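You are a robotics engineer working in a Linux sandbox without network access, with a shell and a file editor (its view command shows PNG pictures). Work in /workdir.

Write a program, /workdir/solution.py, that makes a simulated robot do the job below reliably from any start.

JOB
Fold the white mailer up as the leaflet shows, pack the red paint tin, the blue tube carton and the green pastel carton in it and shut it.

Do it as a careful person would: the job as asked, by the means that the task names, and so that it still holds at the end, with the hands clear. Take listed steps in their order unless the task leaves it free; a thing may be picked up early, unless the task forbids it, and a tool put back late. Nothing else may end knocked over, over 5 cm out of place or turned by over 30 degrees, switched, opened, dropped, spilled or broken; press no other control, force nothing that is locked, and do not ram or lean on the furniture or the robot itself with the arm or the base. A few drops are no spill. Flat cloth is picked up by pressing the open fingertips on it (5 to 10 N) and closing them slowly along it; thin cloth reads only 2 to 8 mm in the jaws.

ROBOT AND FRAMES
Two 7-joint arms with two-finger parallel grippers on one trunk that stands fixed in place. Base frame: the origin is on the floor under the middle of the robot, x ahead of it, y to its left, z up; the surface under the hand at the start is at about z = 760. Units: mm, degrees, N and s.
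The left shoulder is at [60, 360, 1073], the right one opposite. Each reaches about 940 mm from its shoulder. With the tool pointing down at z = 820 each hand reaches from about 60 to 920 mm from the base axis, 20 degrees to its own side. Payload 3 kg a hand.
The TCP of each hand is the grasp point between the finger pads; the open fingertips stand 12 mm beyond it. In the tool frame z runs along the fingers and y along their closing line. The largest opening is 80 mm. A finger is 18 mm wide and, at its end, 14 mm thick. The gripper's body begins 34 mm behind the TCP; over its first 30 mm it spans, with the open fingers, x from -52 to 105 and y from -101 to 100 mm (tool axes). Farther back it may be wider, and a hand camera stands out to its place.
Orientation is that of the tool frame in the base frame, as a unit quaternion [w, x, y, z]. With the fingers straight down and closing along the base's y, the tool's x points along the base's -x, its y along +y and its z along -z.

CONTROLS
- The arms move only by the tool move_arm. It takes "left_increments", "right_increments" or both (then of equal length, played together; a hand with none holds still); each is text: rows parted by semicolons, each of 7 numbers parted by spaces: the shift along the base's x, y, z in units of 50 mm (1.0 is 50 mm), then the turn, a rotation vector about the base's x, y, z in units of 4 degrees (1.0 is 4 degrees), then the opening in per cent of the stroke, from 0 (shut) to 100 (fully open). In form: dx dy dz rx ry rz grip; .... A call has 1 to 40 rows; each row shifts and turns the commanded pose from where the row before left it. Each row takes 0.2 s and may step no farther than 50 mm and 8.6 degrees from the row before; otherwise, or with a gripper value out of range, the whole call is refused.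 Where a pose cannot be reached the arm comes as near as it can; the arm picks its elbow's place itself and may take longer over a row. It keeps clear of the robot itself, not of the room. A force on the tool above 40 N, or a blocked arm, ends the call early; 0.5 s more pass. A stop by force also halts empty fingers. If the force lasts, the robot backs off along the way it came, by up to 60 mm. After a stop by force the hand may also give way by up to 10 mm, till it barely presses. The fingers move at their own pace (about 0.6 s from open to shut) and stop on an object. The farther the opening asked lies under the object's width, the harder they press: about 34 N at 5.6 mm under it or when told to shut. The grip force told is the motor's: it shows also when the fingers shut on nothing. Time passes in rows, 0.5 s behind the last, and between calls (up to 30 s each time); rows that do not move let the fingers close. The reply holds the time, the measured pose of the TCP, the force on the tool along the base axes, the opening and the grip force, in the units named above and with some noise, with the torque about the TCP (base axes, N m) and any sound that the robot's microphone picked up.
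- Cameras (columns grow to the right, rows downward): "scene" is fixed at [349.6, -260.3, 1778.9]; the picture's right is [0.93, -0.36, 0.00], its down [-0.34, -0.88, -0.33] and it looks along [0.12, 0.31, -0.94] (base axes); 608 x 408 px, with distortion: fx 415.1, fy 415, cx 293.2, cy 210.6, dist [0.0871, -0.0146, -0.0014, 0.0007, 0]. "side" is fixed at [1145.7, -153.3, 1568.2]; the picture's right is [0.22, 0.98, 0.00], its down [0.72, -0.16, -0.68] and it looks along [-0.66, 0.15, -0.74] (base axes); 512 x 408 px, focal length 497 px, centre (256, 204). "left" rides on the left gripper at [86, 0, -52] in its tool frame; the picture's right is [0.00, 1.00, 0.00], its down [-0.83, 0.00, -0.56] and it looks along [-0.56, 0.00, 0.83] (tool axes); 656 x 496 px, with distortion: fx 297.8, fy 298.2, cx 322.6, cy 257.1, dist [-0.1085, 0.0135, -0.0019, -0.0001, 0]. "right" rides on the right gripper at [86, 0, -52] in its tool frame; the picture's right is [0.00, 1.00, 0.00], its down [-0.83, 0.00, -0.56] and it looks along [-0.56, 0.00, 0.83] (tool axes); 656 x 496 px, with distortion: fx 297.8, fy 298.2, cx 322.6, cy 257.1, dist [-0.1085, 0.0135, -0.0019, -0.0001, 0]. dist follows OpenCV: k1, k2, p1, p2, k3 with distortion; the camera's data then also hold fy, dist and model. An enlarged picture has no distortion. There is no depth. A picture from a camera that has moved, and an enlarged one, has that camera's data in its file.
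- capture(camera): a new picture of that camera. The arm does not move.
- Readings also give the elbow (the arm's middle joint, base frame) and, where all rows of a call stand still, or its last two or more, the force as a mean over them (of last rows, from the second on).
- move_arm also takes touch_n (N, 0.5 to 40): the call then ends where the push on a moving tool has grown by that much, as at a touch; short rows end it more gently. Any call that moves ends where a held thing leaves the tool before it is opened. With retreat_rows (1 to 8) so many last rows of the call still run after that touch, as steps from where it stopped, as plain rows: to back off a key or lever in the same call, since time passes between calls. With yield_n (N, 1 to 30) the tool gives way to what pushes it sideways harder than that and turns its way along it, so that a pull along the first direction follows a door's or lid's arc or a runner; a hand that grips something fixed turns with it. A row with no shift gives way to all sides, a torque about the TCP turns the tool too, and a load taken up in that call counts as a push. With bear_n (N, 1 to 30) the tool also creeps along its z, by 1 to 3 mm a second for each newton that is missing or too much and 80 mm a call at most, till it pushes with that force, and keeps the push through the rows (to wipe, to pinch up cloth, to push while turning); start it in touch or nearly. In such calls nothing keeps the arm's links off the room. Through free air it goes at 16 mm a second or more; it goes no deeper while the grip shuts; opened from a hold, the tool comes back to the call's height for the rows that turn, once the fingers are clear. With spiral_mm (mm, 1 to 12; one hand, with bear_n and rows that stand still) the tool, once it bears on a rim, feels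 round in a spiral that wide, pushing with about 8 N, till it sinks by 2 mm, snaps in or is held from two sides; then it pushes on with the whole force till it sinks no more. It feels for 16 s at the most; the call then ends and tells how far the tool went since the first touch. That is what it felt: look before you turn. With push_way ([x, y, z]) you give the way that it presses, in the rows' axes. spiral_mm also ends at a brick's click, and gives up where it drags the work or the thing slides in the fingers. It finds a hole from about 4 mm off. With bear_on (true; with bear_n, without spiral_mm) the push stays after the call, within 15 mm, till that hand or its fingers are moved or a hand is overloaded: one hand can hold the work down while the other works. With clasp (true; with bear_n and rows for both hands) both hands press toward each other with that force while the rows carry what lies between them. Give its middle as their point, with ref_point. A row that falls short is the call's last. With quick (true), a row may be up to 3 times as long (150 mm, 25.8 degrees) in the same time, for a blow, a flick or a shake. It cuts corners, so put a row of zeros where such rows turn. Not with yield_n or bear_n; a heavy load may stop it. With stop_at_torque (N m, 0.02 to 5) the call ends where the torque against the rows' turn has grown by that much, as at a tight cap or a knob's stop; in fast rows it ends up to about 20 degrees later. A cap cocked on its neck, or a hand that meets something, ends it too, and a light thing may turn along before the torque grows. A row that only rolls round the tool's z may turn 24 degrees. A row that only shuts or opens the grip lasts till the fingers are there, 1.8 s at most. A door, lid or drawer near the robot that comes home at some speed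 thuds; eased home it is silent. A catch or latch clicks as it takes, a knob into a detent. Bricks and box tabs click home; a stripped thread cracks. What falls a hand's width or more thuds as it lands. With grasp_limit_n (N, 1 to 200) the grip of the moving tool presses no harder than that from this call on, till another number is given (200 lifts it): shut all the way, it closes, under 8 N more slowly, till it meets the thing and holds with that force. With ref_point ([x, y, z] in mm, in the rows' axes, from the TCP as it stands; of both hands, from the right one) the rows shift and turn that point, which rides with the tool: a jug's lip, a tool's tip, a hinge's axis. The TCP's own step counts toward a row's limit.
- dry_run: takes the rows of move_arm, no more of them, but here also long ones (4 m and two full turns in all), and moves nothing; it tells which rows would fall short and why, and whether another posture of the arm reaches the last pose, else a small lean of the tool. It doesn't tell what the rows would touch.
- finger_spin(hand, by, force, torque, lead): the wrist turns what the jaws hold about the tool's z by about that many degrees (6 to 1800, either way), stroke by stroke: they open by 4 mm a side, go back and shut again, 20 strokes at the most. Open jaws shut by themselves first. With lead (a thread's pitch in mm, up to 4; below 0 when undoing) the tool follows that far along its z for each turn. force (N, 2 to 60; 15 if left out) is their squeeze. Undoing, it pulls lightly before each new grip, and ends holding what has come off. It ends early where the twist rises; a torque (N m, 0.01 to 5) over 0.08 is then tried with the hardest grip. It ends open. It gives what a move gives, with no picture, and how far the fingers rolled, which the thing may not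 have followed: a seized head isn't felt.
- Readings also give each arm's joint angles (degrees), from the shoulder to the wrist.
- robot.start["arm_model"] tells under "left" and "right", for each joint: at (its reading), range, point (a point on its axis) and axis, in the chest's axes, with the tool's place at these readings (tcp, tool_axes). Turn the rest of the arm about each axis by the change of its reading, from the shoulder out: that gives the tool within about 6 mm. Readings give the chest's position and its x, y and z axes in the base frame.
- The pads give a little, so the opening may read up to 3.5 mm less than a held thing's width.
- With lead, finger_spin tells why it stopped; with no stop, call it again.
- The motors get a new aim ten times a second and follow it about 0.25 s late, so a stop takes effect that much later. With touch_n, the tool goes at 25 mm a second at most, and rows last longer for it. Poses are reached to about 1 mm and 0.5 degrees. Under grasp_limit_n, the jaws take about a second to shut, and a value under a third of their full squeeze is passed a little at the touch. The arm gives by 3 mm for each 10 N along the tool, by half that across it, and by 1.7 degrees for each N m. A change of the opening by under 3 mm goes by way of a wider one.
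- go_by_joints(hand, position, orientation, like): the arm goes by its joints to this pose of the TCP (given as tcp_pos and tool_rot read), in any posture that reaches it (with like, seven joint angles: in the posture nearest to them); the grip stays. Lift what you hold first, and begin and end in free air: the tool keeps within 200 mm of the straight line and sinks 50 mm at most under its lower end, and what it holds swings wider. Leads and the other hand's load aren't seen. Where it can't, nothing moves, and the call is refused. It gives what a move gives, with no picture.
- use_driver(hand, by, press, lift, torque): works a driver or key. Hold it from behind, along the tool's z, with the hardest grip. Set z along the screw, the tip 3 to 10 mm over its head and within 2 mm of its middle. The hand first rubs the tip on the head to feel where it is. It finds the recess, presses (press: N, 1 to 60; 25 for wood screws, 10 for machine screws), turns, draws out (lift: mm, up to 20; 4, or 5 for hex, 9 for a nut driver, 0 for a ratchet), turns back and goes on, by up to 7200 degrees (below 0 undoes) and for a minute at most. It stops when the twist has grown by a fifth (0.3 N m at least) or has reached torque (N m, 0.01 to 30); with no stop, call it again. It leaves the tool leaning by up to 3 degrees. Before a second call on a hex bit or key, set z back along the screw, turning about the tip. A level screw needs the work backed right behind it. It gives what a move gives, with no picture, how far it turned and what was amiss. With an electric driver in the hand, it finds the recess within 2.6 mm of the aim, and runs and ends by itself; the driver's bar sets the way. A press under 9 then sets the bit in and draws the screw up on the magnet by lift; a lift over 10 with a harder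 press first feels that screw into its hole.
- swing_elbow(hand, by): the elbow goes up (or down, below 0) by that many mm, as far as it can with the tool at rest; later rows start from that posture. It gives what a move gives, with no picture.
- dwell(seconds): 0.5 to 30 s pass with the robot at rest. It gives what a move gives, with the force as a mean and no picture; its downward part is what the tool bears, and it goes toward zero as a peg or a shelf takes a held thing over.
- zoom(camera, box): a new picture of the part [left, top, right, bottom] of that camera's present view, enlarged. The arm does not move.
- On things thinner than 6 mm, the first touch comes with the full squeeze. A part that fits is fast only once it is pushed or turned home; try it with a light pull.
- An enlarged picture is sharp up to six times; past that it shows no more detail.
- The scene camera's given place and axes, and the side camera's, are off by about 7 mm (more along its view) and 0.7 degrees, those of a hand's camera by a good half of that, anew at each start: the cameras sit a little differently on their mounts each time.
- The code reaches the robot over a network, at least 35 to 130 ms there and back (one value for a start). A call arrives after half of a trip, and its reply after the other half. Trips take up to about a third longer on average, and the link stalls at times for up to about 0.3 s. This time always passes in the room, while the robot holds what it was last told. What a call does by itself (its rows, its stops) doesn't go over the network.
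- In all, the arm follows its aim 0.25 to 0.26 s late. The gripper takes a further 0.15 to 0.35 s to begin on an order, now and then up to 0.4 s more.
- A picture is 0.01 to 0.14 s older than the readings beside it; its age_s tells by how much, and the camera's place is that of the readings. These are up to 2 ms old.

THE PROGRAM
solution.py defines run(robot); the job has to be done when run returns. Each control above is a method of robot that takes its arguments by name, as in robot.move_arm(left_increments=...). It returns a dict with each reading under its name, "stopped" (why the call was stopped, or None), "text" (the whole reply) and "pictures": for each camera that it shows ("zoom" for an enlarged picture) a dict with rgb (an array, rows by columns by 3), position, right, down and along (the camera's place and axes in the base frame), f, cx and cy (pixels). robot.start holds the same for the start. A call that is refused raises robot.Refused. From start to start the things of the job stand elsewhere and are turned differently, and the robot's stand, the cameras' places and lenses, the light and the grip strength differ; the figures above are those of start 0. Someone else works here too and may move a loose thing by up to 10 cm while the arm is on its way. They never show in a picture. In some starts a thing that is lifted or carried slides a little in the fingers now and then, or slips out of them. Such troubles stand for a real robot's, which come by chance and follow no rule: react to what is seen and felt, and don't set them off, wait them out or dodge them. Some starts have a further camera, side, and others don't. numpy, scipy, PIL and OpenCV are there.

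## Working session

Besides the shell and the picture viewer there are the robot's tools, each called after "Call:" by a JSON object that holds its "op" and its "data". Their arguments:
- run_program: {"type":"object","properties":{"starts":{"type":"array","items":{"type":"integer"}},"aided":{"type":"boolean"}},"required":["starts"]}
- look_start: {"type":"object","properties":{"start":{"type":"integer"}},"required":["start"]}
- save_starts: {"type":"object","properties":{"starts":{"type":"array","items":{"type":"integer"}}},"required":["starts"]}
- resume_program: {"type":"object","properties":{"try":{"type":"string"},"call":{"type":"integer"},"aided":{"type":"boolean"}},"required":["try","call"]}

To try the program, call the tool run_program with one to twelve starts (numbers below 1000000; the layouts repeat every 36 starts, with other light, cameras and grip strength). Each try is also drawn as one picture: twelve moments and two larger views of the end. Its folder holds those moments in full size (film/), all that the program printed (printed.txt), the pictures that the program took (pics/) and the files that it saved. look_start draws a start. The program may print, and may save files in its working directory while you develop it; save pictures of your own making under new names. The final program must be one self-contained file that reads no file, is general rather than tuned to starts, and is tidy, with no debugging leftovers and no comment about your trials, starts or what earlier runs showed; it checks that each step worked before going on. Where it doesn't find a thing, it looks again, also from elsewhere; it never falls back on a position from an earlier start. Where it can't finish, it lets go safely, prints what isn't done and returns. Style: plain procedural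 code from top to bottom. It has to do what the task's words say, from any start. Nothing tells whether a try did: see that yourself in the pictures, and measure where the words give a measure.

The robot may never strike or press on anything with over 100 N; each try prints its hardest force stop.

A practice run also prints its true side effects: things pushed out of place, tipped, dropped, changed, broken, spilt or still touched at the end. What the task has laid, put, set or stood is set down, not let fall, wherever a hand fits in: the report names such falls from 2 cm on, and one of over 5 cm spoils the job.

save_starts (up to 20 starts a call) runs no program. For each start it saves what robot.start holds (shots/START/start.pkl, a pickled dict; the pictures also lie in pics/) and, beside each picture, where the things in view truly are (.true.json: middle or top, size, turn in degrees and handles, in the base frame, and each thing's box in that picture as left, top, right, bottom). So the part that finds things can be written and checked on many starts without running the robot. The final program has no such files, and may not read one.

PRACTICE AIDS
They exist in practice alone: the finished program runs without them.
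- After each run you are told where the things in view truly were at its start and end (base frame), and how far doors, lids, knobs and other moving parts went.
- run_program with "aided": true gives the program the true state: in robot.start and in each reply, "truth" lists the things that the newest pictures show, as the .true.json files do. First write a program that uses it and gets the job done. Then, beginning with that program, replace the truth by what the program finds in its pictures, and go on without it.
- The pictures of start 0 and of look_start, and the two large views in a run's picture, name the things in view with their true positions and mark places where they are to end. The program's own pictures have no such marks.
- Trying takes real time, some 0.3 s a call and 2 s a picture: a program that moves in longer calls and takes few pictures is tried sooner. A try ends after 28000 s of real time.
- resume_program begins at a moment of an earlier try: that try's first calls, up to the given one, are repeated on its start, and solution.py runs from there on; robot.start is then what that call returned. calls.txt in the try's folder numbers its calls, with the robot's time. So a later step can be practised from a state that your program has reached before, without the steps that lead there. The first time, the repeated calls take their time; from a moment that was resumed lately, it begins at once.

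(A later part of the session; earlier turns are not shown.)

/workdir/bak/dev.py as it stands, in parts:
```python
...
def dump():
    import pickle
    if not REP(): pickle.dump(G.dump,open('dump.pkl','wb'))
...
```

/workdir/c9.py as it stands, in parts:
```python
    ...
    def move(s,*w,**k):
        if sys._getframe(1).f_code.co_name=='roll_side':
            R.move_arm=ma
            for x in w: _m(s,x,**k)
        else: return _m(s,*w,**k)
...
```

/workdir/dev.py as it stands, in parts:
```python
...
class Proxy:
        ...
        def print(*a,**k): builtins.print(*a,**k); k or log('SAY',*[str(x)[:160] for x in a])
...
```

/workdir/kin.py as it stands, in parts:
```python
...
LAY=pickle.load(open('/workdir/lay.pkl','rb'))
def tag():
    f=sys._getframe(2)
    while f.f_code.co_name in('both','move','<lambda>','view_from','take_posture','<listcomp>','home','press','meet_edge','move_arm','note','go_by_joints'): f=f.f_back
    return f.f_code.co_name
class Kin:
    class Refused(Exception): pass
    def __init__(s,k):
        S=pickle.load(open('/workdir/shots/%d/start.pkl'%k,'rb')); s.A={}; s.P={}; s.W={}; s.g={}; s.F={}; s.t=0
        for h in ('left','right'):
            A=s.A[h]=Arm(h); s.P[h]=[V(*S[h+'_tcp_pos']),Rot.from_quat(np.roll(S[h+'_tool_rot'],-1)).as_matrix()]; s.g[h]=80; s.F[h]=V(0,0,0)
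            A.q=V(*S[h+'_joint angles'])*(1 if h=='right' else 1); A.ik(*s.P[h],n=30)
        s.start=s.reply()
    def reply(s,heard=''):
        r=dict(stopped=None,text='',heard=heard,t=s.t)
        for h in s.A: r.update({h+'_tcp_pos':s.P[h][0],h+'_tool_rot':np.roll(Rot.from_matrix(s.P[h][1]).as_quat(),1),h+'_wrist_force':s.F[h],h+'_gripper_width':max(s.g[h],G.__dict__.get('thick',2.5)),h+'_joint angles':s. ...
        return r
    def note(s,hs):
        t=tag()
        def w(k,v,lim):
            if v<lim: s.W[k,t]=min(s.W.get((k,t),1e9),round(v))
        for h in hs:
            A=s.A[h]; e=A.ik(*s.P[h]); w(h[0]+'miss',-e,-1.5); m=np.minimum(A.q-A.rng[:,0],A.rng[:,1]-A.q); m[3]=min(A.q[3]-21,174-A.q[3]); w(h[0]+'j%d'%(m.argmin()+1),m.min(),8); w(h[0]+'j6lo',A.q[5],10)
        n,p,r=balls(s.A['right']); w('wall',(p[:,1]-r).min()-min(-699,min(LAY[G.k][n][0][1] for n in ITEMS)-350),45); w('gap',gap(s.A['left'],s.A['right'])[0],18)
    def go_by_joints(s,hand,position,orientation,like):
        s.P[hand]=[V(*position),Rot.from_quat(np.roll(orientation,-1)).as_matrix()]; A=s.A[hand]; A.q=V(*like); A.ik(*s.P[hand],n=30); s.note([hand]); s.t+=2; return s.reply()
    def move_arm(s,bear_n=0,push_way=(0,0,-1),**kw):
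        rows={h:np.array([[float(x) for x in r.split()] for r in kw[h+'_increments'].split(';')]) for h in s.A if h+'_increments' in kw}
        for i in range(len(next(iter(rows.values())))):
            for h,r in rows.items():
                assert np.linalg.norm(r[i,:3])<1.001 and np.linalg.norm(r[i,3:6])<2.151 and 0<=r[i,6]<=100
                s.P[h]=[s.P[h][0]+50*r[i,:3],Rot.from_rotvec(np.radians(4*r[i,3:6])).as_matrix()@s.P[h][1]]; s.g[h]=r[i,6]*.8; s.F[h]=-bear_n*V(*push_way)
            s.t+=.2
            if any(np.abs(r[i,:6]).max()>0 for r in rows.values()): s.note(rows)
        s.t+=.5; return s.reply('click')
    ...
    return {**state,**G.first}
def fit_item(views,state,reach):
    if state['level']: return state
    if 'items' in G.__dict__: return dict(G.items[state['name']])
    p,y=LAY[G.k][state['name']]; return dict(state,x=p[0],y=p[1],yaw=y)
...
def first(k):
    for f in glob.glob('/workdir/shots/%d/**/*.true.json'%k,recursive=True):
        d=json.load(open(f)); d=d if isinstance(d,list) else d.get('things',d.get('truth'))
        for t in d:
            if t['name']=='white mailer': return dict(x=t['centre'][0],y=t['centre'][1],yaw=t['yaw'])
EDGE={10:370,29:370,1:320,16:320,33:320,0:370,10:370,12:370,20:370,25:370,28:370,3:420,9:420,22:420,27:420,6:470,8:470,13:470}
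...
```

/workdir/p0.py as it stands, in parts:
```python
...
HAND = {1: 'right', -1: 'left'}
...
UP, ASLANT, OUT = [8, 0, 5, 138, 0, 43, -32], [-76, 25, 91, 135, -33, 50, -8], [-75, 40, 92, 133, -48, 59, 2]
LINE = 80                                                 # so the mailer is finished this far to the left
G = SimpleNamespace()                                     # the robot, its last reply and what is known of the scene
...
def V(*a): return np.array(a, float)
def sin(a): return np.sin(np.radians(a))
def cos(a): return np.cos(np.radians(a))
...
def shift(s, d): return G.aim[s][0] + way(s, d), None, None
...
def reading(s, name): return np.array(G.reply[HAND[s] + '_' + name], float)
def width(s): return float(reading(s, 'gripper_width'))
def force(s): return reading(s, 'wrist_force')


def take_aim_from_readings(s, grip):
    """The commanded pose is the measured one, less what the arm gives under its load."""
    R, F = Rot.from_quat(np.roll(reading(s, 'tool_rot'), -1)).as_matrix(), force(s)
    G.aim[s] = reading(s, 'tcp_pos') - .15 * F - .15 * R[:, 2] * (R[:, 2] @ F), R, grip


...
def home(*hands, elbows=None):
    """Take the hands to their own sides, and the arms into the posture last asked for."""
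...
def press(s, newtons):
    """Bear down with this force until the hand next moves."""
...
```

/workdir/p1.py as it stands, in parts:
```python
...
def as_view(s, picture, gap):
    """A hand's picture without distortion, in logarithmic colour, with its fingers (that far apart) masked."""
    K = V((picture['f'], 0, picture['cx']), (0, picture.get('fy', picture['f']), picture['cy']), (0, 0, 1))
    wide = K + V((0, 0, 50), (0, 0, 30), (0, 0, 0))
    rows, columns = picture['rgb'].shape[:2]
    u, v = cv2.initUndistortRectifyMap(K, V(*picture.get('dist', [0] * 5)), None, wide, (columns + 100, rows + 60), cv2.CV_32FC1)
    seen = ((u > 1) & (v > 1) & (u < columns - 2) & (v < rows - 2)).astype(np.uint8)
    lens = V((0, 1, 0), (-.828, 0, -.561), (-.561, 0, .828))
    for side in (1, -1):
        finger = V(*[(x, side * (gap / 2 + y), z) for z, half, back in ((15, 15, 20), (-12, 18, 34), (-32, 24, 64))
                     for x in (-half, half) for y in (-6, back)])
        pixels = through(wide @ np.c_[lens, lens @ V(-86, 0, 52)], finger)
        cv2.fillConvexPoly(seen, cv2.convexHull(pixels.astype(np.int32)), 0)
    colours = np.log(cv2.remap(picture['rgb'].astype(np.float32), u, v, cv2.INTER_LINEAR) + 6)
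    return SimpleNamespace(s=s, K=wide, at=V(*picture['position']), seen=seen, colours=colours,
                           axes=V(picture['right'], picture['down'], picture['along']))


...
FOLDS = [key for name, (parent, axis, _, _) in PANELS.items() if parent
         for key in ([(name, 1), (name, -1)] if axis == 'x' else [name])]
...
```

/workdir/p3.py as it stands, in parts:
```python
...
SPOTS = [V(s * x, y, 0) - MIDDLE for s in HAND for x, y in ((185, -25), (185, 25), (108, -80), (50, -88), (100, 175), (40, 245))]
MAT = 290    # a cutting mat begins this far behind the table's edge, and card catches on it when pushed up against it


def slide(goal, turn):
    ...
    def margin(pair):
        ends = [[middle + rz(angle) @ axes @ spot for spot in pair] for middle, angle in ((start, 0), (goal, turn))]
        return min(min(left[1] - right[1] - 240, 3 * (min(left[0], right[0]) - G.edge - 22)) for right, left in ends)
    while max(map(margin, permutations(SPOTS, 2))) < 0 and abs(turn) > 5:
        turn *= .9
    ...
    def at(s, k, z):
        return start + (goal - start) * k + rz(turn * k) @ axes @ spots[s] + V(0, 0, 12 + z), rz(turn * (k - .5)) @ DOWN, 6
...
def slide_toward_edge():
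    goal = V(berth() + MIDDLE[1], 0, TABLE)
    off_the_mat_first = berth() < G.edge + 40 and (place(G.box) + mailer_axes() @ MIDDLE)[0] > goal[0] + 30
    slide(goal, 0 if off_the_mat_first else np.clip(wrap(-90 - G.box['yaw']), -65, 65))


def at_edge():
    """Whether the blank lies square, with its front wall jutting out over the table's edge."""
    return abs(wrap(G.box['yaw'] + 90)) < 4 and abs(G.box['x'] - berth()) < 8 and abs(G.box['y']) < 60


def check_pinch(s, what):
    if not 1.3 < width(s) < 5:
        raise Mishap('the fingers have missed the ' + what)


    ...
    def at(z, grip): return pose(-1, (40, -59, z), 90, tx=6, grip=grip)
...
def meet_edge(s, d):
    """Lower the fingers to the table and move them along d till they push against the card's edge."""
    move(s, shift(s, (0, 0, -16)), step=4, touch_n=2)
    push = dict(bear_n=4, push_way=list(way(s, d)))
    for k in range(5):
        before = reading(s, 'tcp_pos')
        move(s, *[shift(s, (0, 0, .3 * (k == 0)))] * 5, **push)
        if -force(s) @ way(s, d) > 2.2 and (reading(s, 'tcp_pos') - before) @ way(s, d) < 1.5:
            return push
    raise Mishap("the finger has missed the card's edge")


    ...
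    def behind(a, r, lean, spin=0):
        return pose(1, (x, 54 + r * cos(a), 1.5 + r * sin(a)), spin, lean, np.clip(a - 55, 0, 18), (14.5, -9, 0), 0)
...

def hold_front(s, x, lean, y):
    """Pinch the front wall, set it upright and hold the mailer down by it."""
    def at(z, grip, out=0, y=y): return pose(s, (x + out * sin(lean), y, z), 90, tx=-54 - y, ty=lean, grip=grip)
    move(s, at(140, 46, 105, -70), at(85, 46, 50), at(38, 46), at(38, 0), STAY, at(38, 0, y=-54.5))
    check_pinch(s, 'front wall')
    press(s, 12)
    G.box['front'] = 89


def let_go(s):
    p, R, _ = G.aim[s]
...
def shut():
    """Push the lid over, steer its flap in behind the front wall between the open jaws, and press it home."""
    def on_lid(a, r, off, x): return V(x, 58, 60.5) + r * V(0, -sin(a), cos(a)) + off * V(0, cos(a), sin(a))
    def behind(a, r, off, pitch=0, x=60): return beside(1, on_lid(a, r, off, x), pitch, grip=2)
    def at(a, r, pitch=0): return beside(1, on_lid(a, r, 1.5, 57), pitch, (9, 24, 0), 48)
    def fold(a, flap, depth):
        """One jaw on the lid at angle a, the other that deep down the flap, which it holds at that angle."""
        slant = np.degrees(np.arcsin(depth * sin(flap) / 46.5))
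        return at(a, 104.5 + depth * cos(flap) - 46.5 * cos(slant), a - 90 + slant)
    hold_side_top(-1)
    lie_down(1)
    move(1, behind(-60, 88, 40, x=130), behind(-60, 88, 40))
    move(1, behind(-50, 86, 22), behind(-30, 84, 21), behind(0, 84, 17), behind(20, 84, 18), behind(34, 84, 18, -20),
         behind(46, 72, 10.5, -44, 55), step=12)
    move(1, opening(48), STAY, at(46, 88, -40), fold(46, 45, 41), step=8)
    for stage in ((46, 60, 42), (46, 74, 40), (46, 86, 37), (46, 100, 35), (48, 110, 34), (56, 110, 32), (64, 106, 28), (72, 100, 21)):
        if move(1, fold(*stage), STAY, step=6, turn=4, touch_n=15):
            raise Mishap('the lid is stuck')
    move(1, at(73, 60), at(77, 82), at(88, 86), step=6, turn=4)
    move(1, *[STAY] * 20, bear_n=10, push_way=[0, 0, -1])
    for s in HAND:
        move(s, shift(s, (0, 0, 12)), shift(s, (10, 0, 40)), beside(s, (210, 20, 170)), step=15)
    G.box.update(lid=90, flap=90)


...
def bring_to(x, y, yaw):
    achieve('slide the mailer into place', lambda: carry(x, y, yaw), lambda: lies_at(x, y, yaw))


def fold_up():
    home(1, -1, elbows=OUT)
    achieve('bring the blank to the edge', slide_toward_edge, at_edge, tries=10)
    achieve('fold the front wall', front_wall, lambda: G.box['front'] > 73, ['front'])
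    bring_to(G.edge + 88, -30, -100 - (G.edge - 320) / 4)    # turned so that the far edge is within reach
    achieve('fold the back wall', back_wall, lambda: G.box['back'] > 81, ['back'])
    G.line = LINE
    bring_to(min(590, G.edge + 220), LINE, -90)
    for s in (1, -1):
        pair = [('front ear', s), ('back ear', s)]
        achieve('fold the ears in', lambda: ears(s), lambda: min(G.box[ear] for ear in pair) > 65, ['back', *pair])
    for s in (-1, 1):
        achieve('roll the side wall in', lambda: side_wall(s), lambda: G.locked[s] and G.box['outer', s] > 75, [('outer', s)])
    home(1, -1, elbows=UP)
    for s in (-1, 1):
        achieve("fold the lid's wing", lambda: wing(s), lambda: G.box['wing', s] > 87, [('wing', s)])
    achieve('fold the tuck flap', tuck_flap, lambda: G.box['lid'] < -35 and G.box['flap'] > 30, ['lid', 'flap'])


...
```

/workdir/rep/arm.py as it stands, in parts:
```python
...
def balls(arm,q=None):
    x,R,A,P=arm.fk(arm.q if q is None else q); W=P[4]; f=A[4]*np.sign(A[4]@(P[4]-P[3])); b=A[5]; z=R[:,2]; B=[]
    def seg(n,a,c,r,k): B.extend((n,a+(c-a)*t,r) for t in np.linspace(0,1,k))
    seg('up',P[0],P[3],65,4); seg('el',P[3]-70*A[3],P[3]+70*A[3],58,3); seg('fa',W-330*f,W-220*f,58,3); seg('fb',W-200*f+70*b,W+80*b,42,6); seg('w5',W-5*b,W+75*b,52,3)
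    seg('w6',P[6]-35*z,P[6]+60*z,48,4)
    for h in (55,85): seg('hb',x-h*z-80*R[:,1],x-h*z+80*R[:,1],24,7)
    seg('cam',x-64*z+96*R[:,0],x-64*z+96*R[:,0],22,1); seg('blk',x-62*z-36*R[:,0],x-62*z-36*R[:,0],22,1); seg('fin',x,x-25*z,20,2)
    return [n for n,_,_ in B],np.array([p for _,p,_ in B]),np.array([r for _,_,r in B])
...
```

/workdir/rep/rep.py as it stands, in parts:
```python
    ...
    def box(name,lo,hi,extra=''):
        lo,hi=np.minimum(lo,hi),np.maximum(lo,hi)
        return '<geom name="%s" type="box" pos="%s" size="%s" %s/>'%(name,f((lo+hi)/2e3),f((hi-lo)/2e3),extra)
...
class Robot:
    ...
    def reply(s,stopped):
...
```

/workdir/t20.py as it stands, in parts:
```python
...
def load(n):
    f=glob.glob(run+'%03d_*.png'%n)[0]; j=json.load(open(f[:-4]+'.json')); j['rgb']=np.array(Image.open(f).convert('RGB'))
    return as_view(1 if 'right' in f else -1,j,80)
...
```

Call:
{"op": "resume_program", "data": {"try": "047_start1310", "call": 492, "aided": true}}

```text
start 1310: the program ran to its end; ended at 943 s after 5 calls; force stops 1, the hardest at 40 N; side effects: gift mailer left roll is still touched; picture: runs/048_start1310/film.png
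truly, at the start (base frame, mm): white mailer middle [507.0, -26.0, 762.0], turned -88.0 degrees; red paint tin middle [473.0, 322.0, 769.0], turned 17.0 degrees; white mailer inside top [511.0, -26.0, 764.0], turned -88.0 degrees; blue tube carton middle [634.0, -224.0, 770.0], turned 128.0 degrees; green pastel carton middle [533.0, -346.0, 768.0], turned 22.0 degrees; white mailer right inner wall middle [513.0, -210.0, 762.0], turned to -0.0 degrees (shut 90.0, open 0.0); white mailer right wall top middle [512.0, -177.0, 762.0], turned to -0.0 degrees (shut 90.0, open 0.0); white mailer right front ear middle [429.0, -137.0, 762.0], turned to -0.0 degrees (shut 90.0, open 0.0); white mailer right outer wall middle [511.0, -144.0, 762.0], turned to -0.0 degrees (shut 90.0, open 0.0); white mailer right back ear middle [593.0, -133.0, 763.0], turned to -0.0 degrees (shut 90.0, open 0.0); white mailer left inner wall middle [502.0, 157.0, 762.0], turned to -0.0 degrees (shut 90.0, open 0.0); white mailer front wall middle [424.0, -29.0, 762.0], turned to 0.1 degrees (shut 90.0, open 0.0); white mailer left back ear middle [586.0, 85.0, 763.0], turned to 0.0 degrees (shut 90.0, open 0.0); white mailer left lid wing middle [670.0, 77.0, 764.0], turned to 0.0 degrees (shut 90.0, open 0.0); white mailer left wall top middle [503.0, 124.0, 762.0], turned to -0.0 degrees (shut 90.0, open 0.0); white mailer right lid wing middle [676.0, -120.0, 764.0], turned to 0.0 degrees (shut 90.0, open 0.0)
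truly, at the end (base frame, mm): white mailer middle [609.0, 82.0, 763.0], turned -88.0 degrees; red paint tin middle [621.0, 87.0, 773.0], turned -88.0 degrees; white mailer inside top [613.0, 83.0, 764.0], turned -88.0 degrees; blue tube carton middle [620.0, 82.0, 791.0], turned -88.0 degrees; green pastel carton middle [621.0, 83.0, 808.0], turned 92.0 degrees; white mailer left wall top middle [605.0, 167.0, 822.0], turned to 87.8 degrees (shut 90.0, open 0.0); white mailer left outer wall middle [605.0, 171.0, 792.0], turned to 89.6 degrees (shut 90.0, open 0.0); white mailer left inner wall middle [606.0, 164.0, 793.0], turned to 91.5 degrees (shut 90.0, open 0.0); white mailer left back ear middle [636.0, 168.0, 791.0], turned to 89.5 degrees (shut 90.0, open 0.0); white mailer right lid wing middle [697.0, 11.0, 870.0], turned to 97.9 degrees (shut 90.0, open 0.0); white mailer left lid wing middle [692.0, 160.0, 870.0], turned to 95.8 degrees (shut 90.0, open 0.0); white mailer front wall middle [555.0, 81.0, 791.0], turned to 90.8 degrees (shut 90.0, open 0.0); white mailer back wall middle [663.0, 84.0, 793.0], turned to 89.5 degrees (shut 90.0, open 0.0); white mailer right back ear middle [642.0, -2.0, 792.0], turned to 89.5 degrees (shut 90.0, open 0.0); white mailer lid middle [706.0, 86.0, 852.0], turned to -56.9 degrees (shut 90.0, open 0.0); white mailer right wall top middle [611.0, -3.0, 822.0], turned to 89.5 degrees (shut 90.0, open 0.0)
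truly, parts that move: white mailer right inner wall turns from 90 (shut) to 0 (open) degrees: -0 at the start, -0 to 106.9 on the way, 89.8 at the end; white mailer right wall top turns from 90 (shut) to 0 (open) degrees: -0 at the start, -0.1 to 98.8 on the way, 89.5 at the end; white mailer right front ear turns from 90 (shut) to 0 (open) degrees: -0 at the start, -8.2 to 161.2 on the way, 89.5 at the end; white mailer right outer wall turns from 90 (shut) to 0 (open) degrees: -0 at the start, -0.3 to 90.5 on the way, 89.5 at the end; white mailer right back ear turns from 90 (shut) to 0 (open) degrees: -0 at the start, -31.5 to 166 on the way, 89.5 at the end; white mailer left inner wall turns from 90 (shut) to 0 (open) degrees: -0 at the start, -0 to 109.6 on the way, 91.5 at the end; white mailer front wall turns from 90 (shut) to 0 (open) degrees: 0.1 at the start, 0.1 to 138.8 on the way, 90.8 at the end; white mailer left back ear turns from 90 (shut) to 0 (open) degrees: 0 at the start, -31.5 to 165.9 on the way, 89.5 at the end
{'x': 609.0, 'y': 82.0, 'yaw': -88.0}
leg1 True tcp [768.2 -54.9 835.1] F [ 0.3 -0.1 -0.7] T [ 30.   0. -10.] lever [  1.69 -30.51   5.08]
bear 0 tcp [769.7 -54.2 835.2] F [-11.4  -0.3   3.3] T [-180. -300. -570.] lever [  8.24 -50.32  23.88]
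```

```bash
cd /workdir; cat p0.py p1.py p2.py p3.py > solution.py; sed -n 60,100p kin.py; python3 - <<'E'
import pickle,json,numpy as np,cv2
L=pickle.load(open('lay.pkl','rb')); print(L[33], L[29].keys())
E
```

```text
def meet_edge(s,d): move(s,shift(s,V(*d)*7+(0,0,-6))); return dict(bear_n=4,push_way=list(way(s,d)))
import glob,json
def first(k):
    for f in glob.glob('/workdir/shots/%d/**/*.true.json'%k,recursive=True):
        d=json.load(open(f)); d=d if isinstance(d,list) else d.get('things',d.get('truth'))
        for t in d:
            if t['name']=='white mailer': return dict(x=t['centre'][0],y=t['centre'][1],yaw=t['yaw'])
EDGE={10:370,29:370,1:320,16:320,33:320,0:370,10:370,12:370,20:370,25:370,28:370,3:420,9:420,22:420,27:420,6:470,8:470,13:470}
if __name__=='__main__':
    W={}
    for k in map(int,sys.argv[1:]):
        G.__dict__.clear(); G.k=k; G.E=EDGE.get(k,LAY[k]['edge']); G.first=first(k); R=Kin(k); run(R)
        for key,v in R.W.items():
            if v<W.get(key,(1e9,))[0]: W[key]=(v,k)
    for kind in sorted({a for a,b in W}): print(kind,' '.join('%s:%d(%d)'%(b,*v) for (a,b),v in W.items() if a==kind))
{'red paint tin': ([387.0, 203.0], 2.0), 'blue tube carton': ([454.0, -410.0], -153.0), 'green pastel carton': ([359.0, -464.0], -89.0), 'white mailer': ([448.0, -141.0], -79.0), 'edge': 320} dict_keys(['red paint tin', 'blue tube carton', 'green pastel carton', 'white mailer', 'edge'])
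```

```bash
cd /workdir; python3 - <<'E'
import json,numpy as np,cv2,pickle
L=pickle.load(open('lay.pkl','rb'))
tiles=[]
for k in range(36):
    c=json.load(open('shots/%d/pics/000_scene.json'%k)); im=cv2.imread('shots/%d/pics/000_scene.png'%k)
    K=np.array([[c['f'],0,c['cx']],[0,c.get('fy',c['f']),c['cy']],[0,0,1]]); R=np.array([c['right'],c['down'],c['along']]); P=np.array(c['position'])
    E=L[k].get('edge') if isinstance(L[k],dict) else None
    xs=np.arange(1050,690,-2.5); ys=np.arange(400,-400,-4.)
    X,Y=np.meshgrid(xs,ys,indexing='ij'); Q=(np.dstack([X,Y,X*0+763]).reshape(-1,3)-P)@R.T
    uv=cv2.projectPoints(Q,np.zeros(3),np.zeros(3),K,np.array(c.get('dist',[0]*5),float))[0].reshape(*X.shape,2).astype(np.float32)
    t=cv2.remap(im,uv[...,0],uv[...,1],cv2.INTER_LINEAR)
    for x in (770,820,870,920):
        r=int((1050-x)/2.5); t[r,:25]=(0,255,255); t[r,-25:]=(0,255,255); t[r,::8]=(0,0,255)
    cv2.putText(t,'%d %s'%(k,E),(28,135),0,.45,(0,255,0),1); tiles.append(t)
cv2.imwrite('v/o.png',np.vstack([np.hstack(tiles[i:i+6]) for i in range(0,36,6)]))
E
```

```text
(no output)
```

View /workdir/v/o.png

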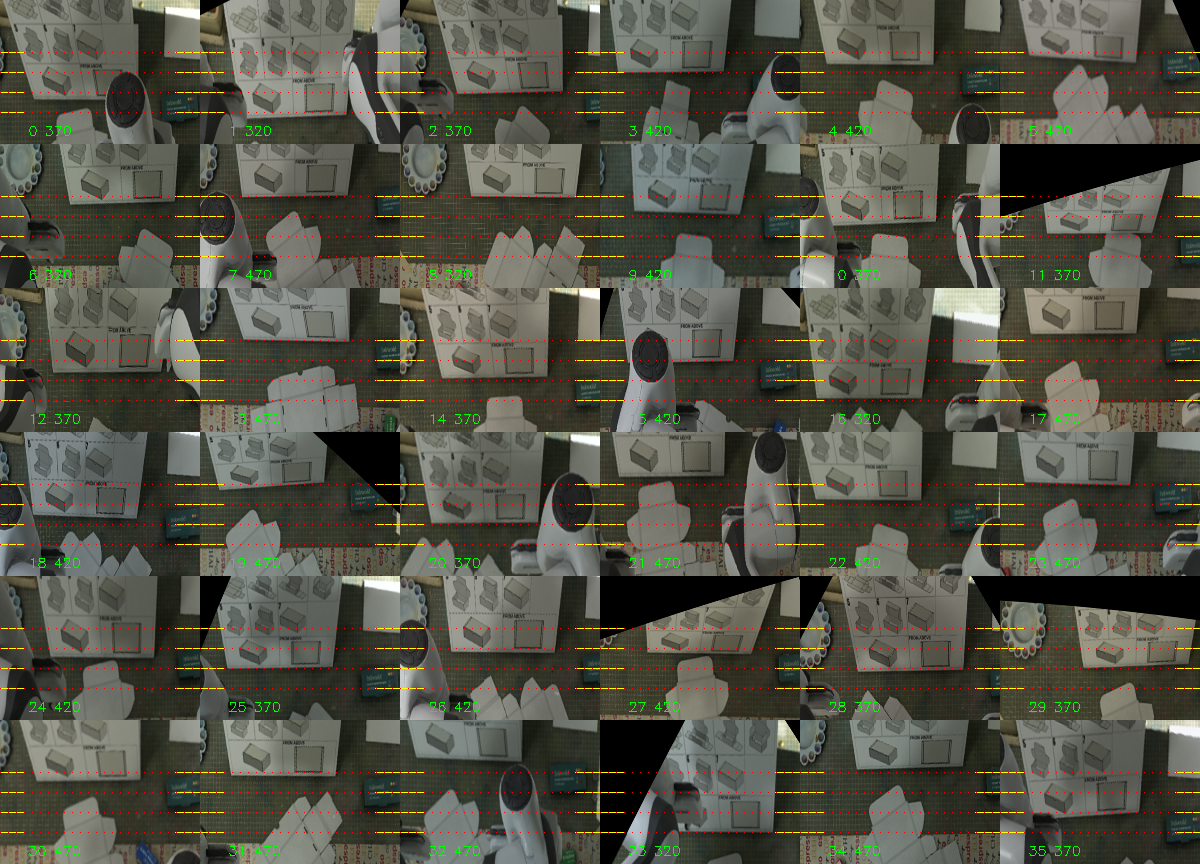

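```bash
cd /workdir; python3 - <<'E'
s=open('kin.py').read()
s=s.replace("        n,p,r=balls(s.A['right'])","""        for h in hs:
            Q=s.P[h][0]+HP@s.P[h][1].T; Q=Q[Q[:,2]<1035]
            if len(Q): w('leaf',(G.E+420+np.maximum(0,.7*(Q[:,2]-763)-15)-Q[:,0])[np.abs(Q[:,1])<350].min(initial=999),60); w('table',(Q[:,2]-760)[(Q-s.P[h][0])@s.P[h][1][:,2]<-30].min(initial=99),16)
        n,p,r=balls(s.A['right'])""")
s=s.replace("class Kin:","""HP=V(*product((-22,22),(-102,102),(-34,-64,-110)),*product((80,112),(-22,22),(-48,-80)),*product((-28,-52),(-17,17),(-44,-80)),*[(46*cos(a),46*sin(a),z) for a in range(0,360,45) for z in (-110,-200)],*product((-9,9),(-15,15),(12,)))
class Kin:""")
s=s.replace("EDGE={10:370,","EDGE={24:370,18:370,11:370,10:370,")
open('kin.py','w').write(s)
E
time python3 kin.py 0 1 3 13 2>&1 | grep -v "^The mailer"
```

```text
Traceback (most recent call last):
  File "/workdir/kin.py", line 75, in <module>
    G.__dict__.clear(); G.k=k; G.E=EDGE.get(k,LAY[k]['edge']); G.first=first(k); R=Kin(k); run(R)
                                                                                           ~~~^^^
  File "prog", line 1109, in run
  File "prog", line 659, in clear_room
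  File "prog", line 642, in park
  File "/workdir/kin.py", line 59, in pick
    def pick(s,name,*a): G.thick=ITEMS[name][1]; return _pick(s,name,*a)
                                                        ~~~~~^^^^^^^^^^^
  File "prog", line 600, in pick
  File "prog", line 571, in sight
TypeError: fit_item() takes 3 positional arguments but 4 were given
real	0m0.724s
user	0m0.806s
sys	0m0.066s
```

```bash
cd /workdir; python3 - <<'E'
s=open('kin.py').read()
s=s.replace("def fit_item(views,state,reach):","def fit_item(views,state,reach,least=0):")
s=s.replace("r=dict(stopped=None,text=''","r=dict(stopped='touch' if tag()=='hold_side_top' and s.__dict__.get('tn') else None,text=''")
s=s.replace("        rows={h:np.array(","        s.tn=kw.get('touch_n'); rows={h:np.array(")
s=s.replace("'move_arm','note','go_by_joints')","'move_arm','note','go_by_joints','reply')")
open('kin.py','w').write(s)
E
time python3 kin.py 0 1 3 13 2>&1 | grep -v "^The mailer"
```

```text
gap front_ear:17(0) roll_side:8(0) lock_side:10(0)
leaf lift_far_edge:16(1) wing:45(0) tuck_flap:6(0) shut:-31(0)
lj4 slide:7(1)
lj6lo hold_front:6(1) slide:5(1)
rj4 park:8(1)
rj6lo park:9(1)
table lift_far_edge:16(0) back_wall:11(0) lift_side_edge:14(0) wing:15(0) hold_side_top:16(0)
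wall lift_side_edge:38(0) roll_side:44(0) pick:42(3)
real	0m17.815s
user	0m17.917s
sys	0m0.050s
```

```bash
cd /workdir; python3 dv.py 041_start32 321 326 lid p; python3 dv.py 046_start37 273 278 lid p;  python3 dv.py 039_start14 270 275 lid p; python3 - <<'E'
import pickle,glob,numpy as np
from scipy.spatial.transform import Rotation as Rot
rows=[]
for f in sorted(glob.glob('runs/04[16]_*/dump.pkl')):
    D=pickle.load(open(f,'rb')); o=[]
    for i,d in enumerate(D):
        if d['tag']=='meet_edge' and 'touch_n' in d['kw']:
            s=d['hands'][0]; h='right' if s==1 else 'left'
            o.append('%s z%.1f F%.1f %s'%(h[0],d[h+'_tcp_pos'][2]-772,d[h+'_wrist_force'][2],(d['stopped'] or 'none')[11:17]))
    e=pickle.load(open(f.replace('dump','looks'),'rb'))[-1]['edge']
    print(f.split('/')[1],e,' | '.join(o))
for k in (18,24,11,2):
    for f in glob.glob('runs/03[789]_start%d/looks.pkl'%k): print(k,pickle.load(open(f,'rb'))[-1]['edge'])
E
sed -n '/meet/p' runs/047_start1159/printed.txt
```

```text
321lift_side_edge: - r(230 0 8) F(0 -1 0) w30.3
322meet_edge: - r(232 0 0) F(-1 0 0) w30.3 STOP
323meet_edge: - r(224 0 1) F(1 1 0) w30.3
324meet_edge: - r(223 0 0) F(3 0 0) w30.4
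325lift_side_edge: - r(215 1 15) F(4 1 1) w30.9
326lift_side_edge: - r(176 -5 59) F(2 0 0) w30.5
273lift_side_edge: - r(231 0 7) F(1 0 0) w30.2
274meet_edge: - r(232 0 0) F(0 0 2) w30.2 STOP
275meet_edge: - r(224 0 0) F(1 -2 0) w29.9
276meet_edge: - r(223 0 0) F(3 -1 1) w29.9
277lift_side_edge: - r(215 1 14) F(4 2 1) w30.7
278lift_side_edge: - r(176 -4 59) F(2 -1 0) w30.3
270lift_side_edge: - r(231 1 8) F(0 0 0) w29.9
271meet_edge: - r(232 1 1) F(0 0 -1) w29.9 STOP
272meet_edge: - r(224 2 0) F(2 1 0) w29.9
273meet_edge: - r(224 2 0) F(3 2 0) w29.7
274lift_side_edge: - r(215 2 15) F(4 2 0) w29.8
275lift_side_edge: - r(177 -3 58) F(2 -1 0) w29.7
041_start25 370 r z2.4 F0.6 row 4  | l z0.4 F0.6 row 4  | r z0.2 F-0.5 row 4 
041_start29 368 r z2.5 F-0.1 row 3  | l z0.5 F-0.9 row 4  | r z0.6 F0.3 row 4 
041_start30 470 r z2.3 F0.6 row 3  | l z0.5 F0.4 row 3  | r z0.5 F2.0 row 4 
041_start32 468 r z2.4 F1.1 row 4  | l z0.4 F0.8 row 4  | r z0.4 F0.4 row 4 
041_start34 470 r z2.2 F2.4 row 4  | l z0.3 F-0.3 row 4  | r z0.4 F0.2 row 3 
041_start36 370 r z2.2 F0.0 row 4  | l z0.3 F0.2 row 3  | r z0.3 F0.2 row 4 
041_start577 322 r z2.6 F0.7 row 4  | l z0.5 F-0.4 row 3  | r z0.5 F-0.1 row 4 
041_start613 320 r z2.4 F-0.1 row 4  | l z0.3 F1.0 row 4  | r z0.4 F0.9 row 4 
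046_start147 420 r z2.3 F-0.9 row 4  | l z0.2 F0.4 row 3  | r z0.4 F-0.4 row 4 
046_start37 322 r z2.5 F-0.3 row 4  | l z0.4 F0.1 row 4  | r z0.3 F1.7 row 4 
046_start42 468 r z2.6 F-0.2 row 3  | l z0.3 F-0.2 row 3  | r z0.5 F0.1 row 4 
046_start44 470 r z2.5 F-0.5 row 3  | l z0.5 F1.2 row 4  | r z0.3 F0.2 row 4 
046_start46 370 r z2.5 F0.0 row 4  | l z0.3 F-0.2 row 4  | r z0.6 F-0.2 row 4 
046_start49 470 r z2.4 F1.3 row 4  | l z0.5 F0.4 row 4  | r z0.3 F0.9 row 4 
046_start52 320 r z2.3 F-0.9 row 3  | l z0.4 F-0.1 row 4  | r z0.4 F0.5 row 4 
046_start57 470 r z2.2 F1.9 row 4  | l z0.5 F0.2 row 4  | r z0.4 F1.2 row 4 
046_start58 418 r z2.6 F0.1 row 4  | l z0.4 F0.3 row 4  | r z0.3 F-0.3 row 3 
046_start64 370 r z2.8 F-1.1 row 4  | l z0.3 F-0.1 row 4  | r z0.5 F0.4 row 4 
046_start70 470 r z2.4 F1.3 row 3  | l z0.4 F0.9 row 4  | r z0.2 F0.5 row 4 
046_start72 370 r z2.4 F-0.1 row 4  | l z0.3 F-0.9 row 3  | r z0.4 F0.9 row 4 
18 420
24 418
11 370
2 370
2 370
```

```bash
cd /workdir; for r in 1159 1608; do echo $r; awk '{d=$2-p; p=$2; printf "%s%s:%.1f ", $1, substr($4,1,1), d}' runs/047_start$r/calls.txt | tr ' ' '\n' | sed -n 95,200p | tr '\n' ' '; echo; done; python3 - <<'E'
import pickle
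D=pickle.load(open('runs/046_start44/dump.pkl','rb')); p=0
for d in D:
    if d['tag'] in('back_wall','press','lift_far_edge','meet_edge') and d['n']<220: print(d['n'],d['tag'],'%.1f'%(d['t']-p),end=' | ')
    p=d.get('t',p)
E
```

```text
1159
95c:0.1 96c:0.2 97m:2.9 98c:0.1 99c:0.2 100m:5.2 101m:3.6 102m:4.8 103m:3.1 104m:2.2 105c:0.1 106c:0.2 107m:2.0 108c:0.2 109c:0.1 110m:2.9 111c:0.1 112c:0.1 113m:5.1 114m:3.8 115m:1.4 116m:1.4 117m:3.6 118m:1.4 119m:1.6 120m:1.6 121m:1.7 122m:1.6 123m:1.6 124m:1.3 125m:1.8 126m:2.6 127m:2.8 128g:1.3 129m:1.4 130m:1.7 131m:2.7 132m:3.2 133m:2.2 134c:0.1 135c:0.2 136m:2.0 137c:0.2 138c:0.1 139m:2.9 140c:0.1 141c:0.1 142m:5.5 143m:3.6 144m:1.4 145m:1.5 146m:3.4 147m:1.3 148m:1.7 149m:1.7 150m:3.7 151m:4.8 152m:6.3 153m:8.6 154m:8.6 155m:6.7 156m:3.0 157m:1.2 158m:3.1 159m:2.3 160c:0.1 161c:0.2 162m:2.0 163c:0.2 164c:0.1 165m:3.0 166c:0.2 167c:0.1 168m:6.0 169g:1.2 170m:4.6 171m:5.8 172m:1.9 173g:1.0 174g:0.9 175m:2.2 176c:0.1 177c:0.2 178m:2.1 179c:0.1 180c:0.2 181m:2.9 182c:0.1 183c:0.1 184m:5.7 185g:0.9 186m:4.8 187m:1.5 188m:1.4 189m:2.9 190m:8.6 191m:1.8 192m:2.1 193m:1.3 194m:1.6 195m:8.4 196m:1.7 197m:1.4 198m:1.8 199g:1.1 200m:2.9 
1608
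95c:0.0 96c:0.2 97m:4.9 98m:4.7 99m:1.5 100m:1.4 101m:2.0 102m:2.9 103m:2.5 104m:5.3 105m:2.4 106m:1.4 107m:4.0 108g:1.1 109m:2.2 110c:0.1 111c:0.1 112m:2.1 113c:0.1 114c:0.1 115m:2.8 116c:0.2 117c:0.1 118m:5.0 119g:1.1 120m:4.1 121m:4.4 122m:2.8 123m:2.2 124c:0.1 125c:0.2 126m:2.0 127c:0.1 128c:0.2 129m:2.8 130c:0.1 131c:0.1 132m:4.9 133m:3.4 134m:1.5 135m:1.4 136m:3.2 137m:1.1 138m:1.7 139m:1.6 140m:1.6 141m:1.6 142m:1.6 143m:1.5 144m:1.6 145m:2.6 146m:2.6 147m:1.5 148m:1.6 149m:2.6 150m:2.8 151m:2.3 152c:0.1 153c:0.1 154m:2.0 155c:0.1 156c:0.2 157m:2.8 158c:0.1 159c:0.2 160m:6.1 161m:3.4 162m:1.4 163m:1.5 164m:3.2 165m:1.3 166m:1.6 167m:1.7 168m:3.6 169m:5.0 170m:6.2 171m:8.7 172m:8.6 173m:6.7 174m:2.8 175m:1.2 176m:2.8 177m:2.2 178c:0.1 179c:0.2 180m:2.1 181c:0.1 182c:0.1 183m:2.8 184c:0.1 185c:0.2 186m:6.1 187m:4.5 188m:5.6 189m:1.8 190g:0.9 191g:1.1 192m:2.2 193c:0.1 194c:0.1 195m:2.1 196c:0.1 197c:0.1 198m:2.9 199c:0.1 200c:0.2 
84 press 1.3 | 85 press 1.4 | 118 back_wall 3.6 | 119 press 1.4 | 120 press 1.3 | 121 lift_far_edge 3.4 | 122 meet_edge 1.3 | 123 meet_edge 1.5 | 124 meet_edge 1.6 | 125 lift_far_edge 3.6 | 126 lift_far_edge 4.8 | 127 back_wall 6.2 | 128 back_wall 8.6 | 129 back_wall 8.6 | 130 back_wall 6.6 | 132 back_wall 1.1 | 162 press 1.4 | 163 press 1.4 | 191 press 1.4 | 192 press 1.4 | 219 press 1.4 | 
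```

```bash
cd /workdir; python3 - <<'E'
s=open('p3.py').read()
s=s.replace("""    move(1, behind(-60, 88, 40, x=130), behind(-60, 88, 40))
    move(1, behind(-50, 86, 22), behind(-30, 84, 21), behind(0, 84, 17), behind(20, 84, 18), behind(34, 84, 18, -20),
         behind(46, 72, 10.5, -44, 55), step=12)
""","""    move(1, behind(-60, 72, 33, 27, 130), behind(-60, 72, 33, 27), step=25)    # rolled, to pass under the leaflet's slope
    move(1, behind(-50, 76, 17, 27), behind(-30, 82, 19, 18), behind(0, 84, 17), behind(20, 84, 18), behind(34, 84, 18, -20),
         behind(46, 72, 10.5, -44, 55), step=12)
""").replace("# rolled, to pass under the leaflet's slope","# rolled, to keep off the leaflet's board")
s=s.replace("""def hold_front(s, x, lean, y):
    \"\"\"Pinch the front wall, set it upright and hold the mailer down by it.\"\"\"""","""def bench():
    \"\"\"The x at which the mailer is finished: easy for the wrists, and with room for a hand between it and the leaflet.\"\"\"
    return min(590, G.edge + 215)


def hold_front(s, x, lean, y):
    \"\"\"Pinch the front wall, set it upright, draw the mailer back to its place if it has crept away, and hold it down.\"\"\"""")
s=s.replace("""    check_pinch(s, 'front wall')
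    press(s, 12)
""","""    check_pinch(s, 'front wall')
    if G.box['x'] > bench() + 2:
        G.box['x'] = bench()
        move(s, at(38, 0, y=-54.5), step=6)
    press(s, 12)
""")
s=s.replace("bring_to(min(590, G.edge + 220), LINE, -90)","bring_to(bench(), LINE, -90)")
s=s.replace("move(s, shift(s, (0, 0, -16)), step=4, touch_n=2)","move(s, shift(s, (0, 0, -16)), step=2, touch_n=2)")
open('p3.py','w').write(s)
E
python3 kin.py 0 1 3 13 16 33 2>&1 | grep -v "^The mailer"; cat rr.py | head -40; cat chk.py; cat c10.py | head -30
```

```text
gap front_ear:17(0) roll_side:8(0) lock_side:10(0)
leaf lift_far_edge:16(1) wing:50(0) tuck_flap:11(0) shut:30(0) slide:0(16)
lj4 slide:7(1)
lj6lo hold_front:5(1) slide:5(1)
rj4 park:8(1)
rj6lo park:9(1)
table lift_far_edge:16(0) back_wall:11(0) lift_side_edge:14(0) wing:15(0) hold_side_top:16(0) shut:13(0)
wall lift_side_edge:22(16) roll_side:30(16) pick:42(3)
"""stages on the replica"""
import sys,pickle,os; sys.path.insert(0,'/workdir/rep')
import rep
for _f in ['p0.py','p1.py','p2.py','p3.py','dev.py']: exec(compile(open('/workdir/'+_f).read(),_f,'exec'))
D.err=(0,0,0)
def calibrate(views): return True
def table_edge(views): return D.edge
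def view_from(x, y, apart, spin, height=340):
    both({s: [(V(x, y - s * apart, TABLE + height), rz(s * spin) @ DOWN, 80), STAY, STAY] for s in HAND}); return []
def start(name=None,edge=370,**kw):
    R=rep.Robot(edge=edge,mat=1,**kw); D.edge=edge; D.R=R; D.n=0
    if name: sn,g=pickle.load(open('/workdir/rep/%s.pkl'%name,'rb')); R.restore(sn); R.ncall=0; R.start=R.reply(None); G.__dict__.update(g); G.robot=Proxy(R); G.reply=R.start
    return R
def snap(name): pickle.dump((D.R.snap(),{k:v for k,v in G.__dict__.items() if k not in('robot','reply')}),open('/workdir/rep/%s.pkl'%name,'wb'))
def keep(): pickle.dump((D.R.film,place(G.box),mailer_axes()),open('v/film.pkl','wb'))
exec(open('rr.py').read())
a=[float(x) for x in sys.argv[1:]]
_achieve=achieve
def achieve(what,*r,**k):
    D.k=D.__dict__.get('k',0)+1; log('==',D.k,what); snap('A%d_%d'%(a[0],D.k)); _achieve(what,*r,**k)
R=start(edge=a[0],c=a[1:3],yaw=a[3],items=((560,300,30),(560,-330,0),(560,-520,0))); run(R); keep()
exec(open('c9.py').read().split("if __name__")[0])
def st(tag,s):
    b=true_box(); print('  ',tag,'bw%.1f lid%.1f w%.1f o%.0f t%.0f i%.0f'%(b['back'],b['lid'],b['wing',s],b['outer',s],b['top',s],b['inner',s]),flush=True)
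def setj(n,a):
    i=R.J.index(n); R.d.qpos[R.qa[i]]=np.radians(a); R.rest[i]=a
for bw,lid,err,s in ((90,6,(0,0,0),-1),(90,6,(2,3,0),-1),(90,6,(-2,-3,0),-1),(89,1,(0,0,0),-1),(90,6,(0,0,0),1)):
    R=fresh(75,lid,err); R.touch={}; home(1,-1); print(bw,lid,err,s); hold_front(-s,50,28,-55); stand_back_wall(s)
    i=R.J.index('back wall'); R.mx[i]=175; setj('back wall',bw); R.crease(); R.wait(.5); R.touch={}; move(s,STAY); st('stood',s)
    def at(x, y, z): return pose(s, (x, y, z), 90, 20, 45, (0, 14.5, 0), 0)
    D.verbose=True; move(s, at(200, 25, 160), at(112, 25, 118)); move(s, at(112, 45, 118), at(112, 53, 118), STAY,step=10); print('   ',{k:round(v,2) for k,v in R.contacts().items() if k[0]==HAND[s][0]}); st('nudged',s)
    move(s,at(112, 35, 118), at(170, 25, 140), step=10); lift_side_edge(s); D.verbose=False
```

```bash
cd /workdir; python3 - <<'E'
import pickle,numpy as np
from scipy.spatial.transform import Rotation as Rot
np.set_printoptions(precision=0,suppress=True,linewidth=170)
for run,n in (('041_start577',82),('041_start613',64),('035_start13',152),('036_start8',90),('036_start8',266)):
    D=pickle.load(open('runs/%s/dump.pkl'%run,'rb')); print(run)
    for d in D:
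        if n-2<=d['n']<=n and 'left_tcp_pos' in d:
            o=''
            for h in ('left','right'):
                q=d[h+'_tool_rot']; R=Rot.from_quat([*q[1:],q[0]]).as_matrix()
                o+=' %s %s yaw%.0f F%s w%.1f'%(h[0],np.array(d[h+'_tcp_pos']),np.degrees(np.arctan2(-R[1,0],-R[0,0])),np.array(d[h+'_wrist_force']),d[h+'_gripper_width'])
            print('  ',d['n'],d['tag'],d['t'],o,list(d['kw']))
E
```

```text
041_start577
   80 slide 130.2  l [416. 203. 780.] yaw4 F[ 0.  0. -0.] w0.1 r [ 468. -164.  780.] yaw4 F[ 0. -0.  0.] w0.3 []
   81 slide 132.1  l [416. 204. 775.] yaw4 F[-2.  2.  6.] w0.1 r [ 468. -163.  775.] yaw4 F[-2. -1.  5.] w0.3 ['bear_n', 'push_way']
   82 slide 133.8  l [419. 198. 775.] yaw2 F[-0.  0.  0.] w13.9 r [ 457. -170.  776.] yaw2 F[-0.  0. -1.] w0.3 ['bear_n', 'push_way']
041_start613
   62 slide 96.2  l [359. 248. 782.] yaw18 F[-0.  0.  1.] w0.2 r [546. -77. 781.] yaw18 F[ 0. -0.  0.] w0.1 []
   63 slide 98.2  l [358. 248. 776.] yaw18 F[0. 0. 6.] w0.2 r [546. -76. 776.] yaw18 F[-2. -2.  6.] w0.1 ['bear_n', 'push_way']
   64 slide 100.0  l [364. 246. 775.] yaw16 F[-1.  1.  3.] w13.5 r [530. -88. 775.] yaw16 F[ 0. -1.  1.] w0.1 ['bear_n', 'push_way']
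035_start13
   150 slide 251.1  l [594. 161. 775.] yaw-0 F[-2.  1.  7.] w0.0 r [ 401. -143.  771.] yaw0 F[1. 0. 2.] w0.1 ['bear_n', 'push_way']
   151 slide 256.2  l [573. 178. 775.] yaw0 F[ 1. -1.  4.] w0.0 r [ 461. -165.  765.] yaw0 F[-35.   4.  10.] w0.1 ['bear_n', 'push_way']
   152 slide 257.1  l [573. 178. 776.] yaw0 F[0. 1. 1.] w0.0 r [ 461. -165.  765.] yaw0 F[-1. -0.  3.] w13.6 ['bear_n', 'push_way']
036_start8
   88 front_wall 151.2  l [445.  55. 795.] yaw-180 F[-4.  1. -4.] w0.2 r [586. -90. 775.] yaw179 F[ 1. -2. 21.] w79.2 ['bear_n', 'push_way']
   89 front_wall 153.7  l [486.  54. 811.] yaw-180 F[-4. -0.  0.] w0.2 r [586. -90. 775.] yaw179 F[ 0. -2. 23.] w79.2 ['touch_n']
   90 front_wall 155.5  l [516.  54. 797.] yaw-180 F[-2.  2.  6.] w0.2 r [587. -91. 775.] yaw179 F[ 0. -1.  3.] w79.6 []
036_start8
   264 home 491.2  l [539. 330. 959.] yaw-45 F[ 0.  0. -0.] w80.2 r [ 540. -170.  960.] yaw45 F[-1.  1.  0.] w80.0 []
   265 home 492.0  l [540. 330. 960.] yaw-45 F[ 1.  1. -1.] w80.2 r [ 540. -170.  960.] yaw45 F[-0.  0. -0.] w80.0 ['hand', 'position', 'orientation', 'like']
   266 hold_front 495.1  l [540. 331. 960.] yaw-45 F[ 0.  0. -0.] w80.2 r [565.   9. 832.] yaw91 F[-1. -1.  3.] w30.7 []
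```

```bash
cd /workdir; python3 - <<'E'
s=open('p3.py').read()
s=s.replace("""        return min(min(left[1] - right[1] - 240, 3 * (min(left[0], right[0]) - G.edge - 22)) for right, left in ends)
""","""        return min(min(left[1] - right[1] - 240, 3 * (min(left[0], right[0]) - G.edge - 22),
                       20 * (G.edge + LEAFLET - 75 - max(left[0], right[0]))) for right, left in ends)
""")
s=s.replace("""MAT = 290    # a cutting mat begins this far behind the table's edge, and card catches on it when pushed up against it
""","""MAT = 290        # a cutting mat begins this far behind the table's edge, and card catches on it when pushed up against it
LEAFLET = 420    # the leaflet's board may stand this near the table's edge
""")
s=s.replace("return min(590, G.edge + 215)","return min(590, G.edge + LEAFLET - 205)")
open('p3.py','w').write(s)
E
cat > k3.py <<'E'
import sys; sys.argv=sys.argv[:1]
exec(open('kin.py').read().split("if __name__")[0])
EDGE.update({18:420,24:420})
def go(k):
    G.__dict__.clear(); G.k=k; G.E=G.edge=EDGE.get(k,LAY[k]['edge']); R=Kin(k); G.robot,G.reply,G.aim,G.clicks,G.line,G.elbows=R,R.start,{},0,0,UP
    for s in HAND: take_aim_from_readings(s,80)
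    G.box=dict(dict.fromkeys(FOLDS,0),name='mailer',**first(k)); home(1,-1,elbows=OUT); n=0; R.W={}; o=[]
    while not at_edge() and n<10: slide_toward_edge(); n+=1; o.append(tuple(np.round(G.aim[1][0][:2]/10).astype(int).tolist())); home(1,-1)
    return n,{a:v for (a,b),v in R.W.items() if a in('leaf','gap') or 'miss' in a},o
for k in range(36):
    LEAFLET=2000; a=go(k); LEAFLET=420; b=go(k)
    if a!=b or a[1]: print(k,a[:2],b[:2],'same' if a[2]==b[2] else 'changed')
E
python3 k3.py; SUB="LEAFLET - 205=>LEAFLET - 200" python3 kin.py 16 | grep "wall \|j6"
```

```text
16 (1, {'leaf': 0}) (2, {}) changed
26 (1, {'leaf': 32}) (1, {'leaf': 32}) same
31 (4, {'leaf': 52}) (4, {}) changed
lj6lo hold_front:6(16)
wall lift_side_edge:23(16) roll_side:31(16)
```

```bash
cd /workdir; cat > e2.py <<'E'
_both=both
def both(paths,*a,**k):
    r=_both(paths,*a,**k)
    T={t['name'].replace('white mailer ',''):t for t in G.reply.get('truth',[])}
    print('tcp',reading(1,'tcp_pos'),'F',force(1),'j',reading(1,'joint angles').round(),{n:T[n].get('now',T[n]['centre']) for n in ('lid','tuck flap','white mailer') if n in T},(G.reply['stopped'] or '')[:50]); return r
def hold_side_top(s): pass
def lie_down(s): pass
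def run(robot):
    G.robot, G.reply, G.aim, G.clicks, G.line, G.elbows = robot, robot.start, {}, 0, LINE, ASLANT
    np.set_printoptions(precision=0, suppress=True, linewidth=160)
    for s in HAND: take_aim_from_readings(s, min(80, width(s)))
    G.box=dict(x=609.,y=82.,yaw=-88.)
    shut()
E
cat p0.py p1.py p2.py p3.py e2.py > solution.py
```

```text
(no output)
```

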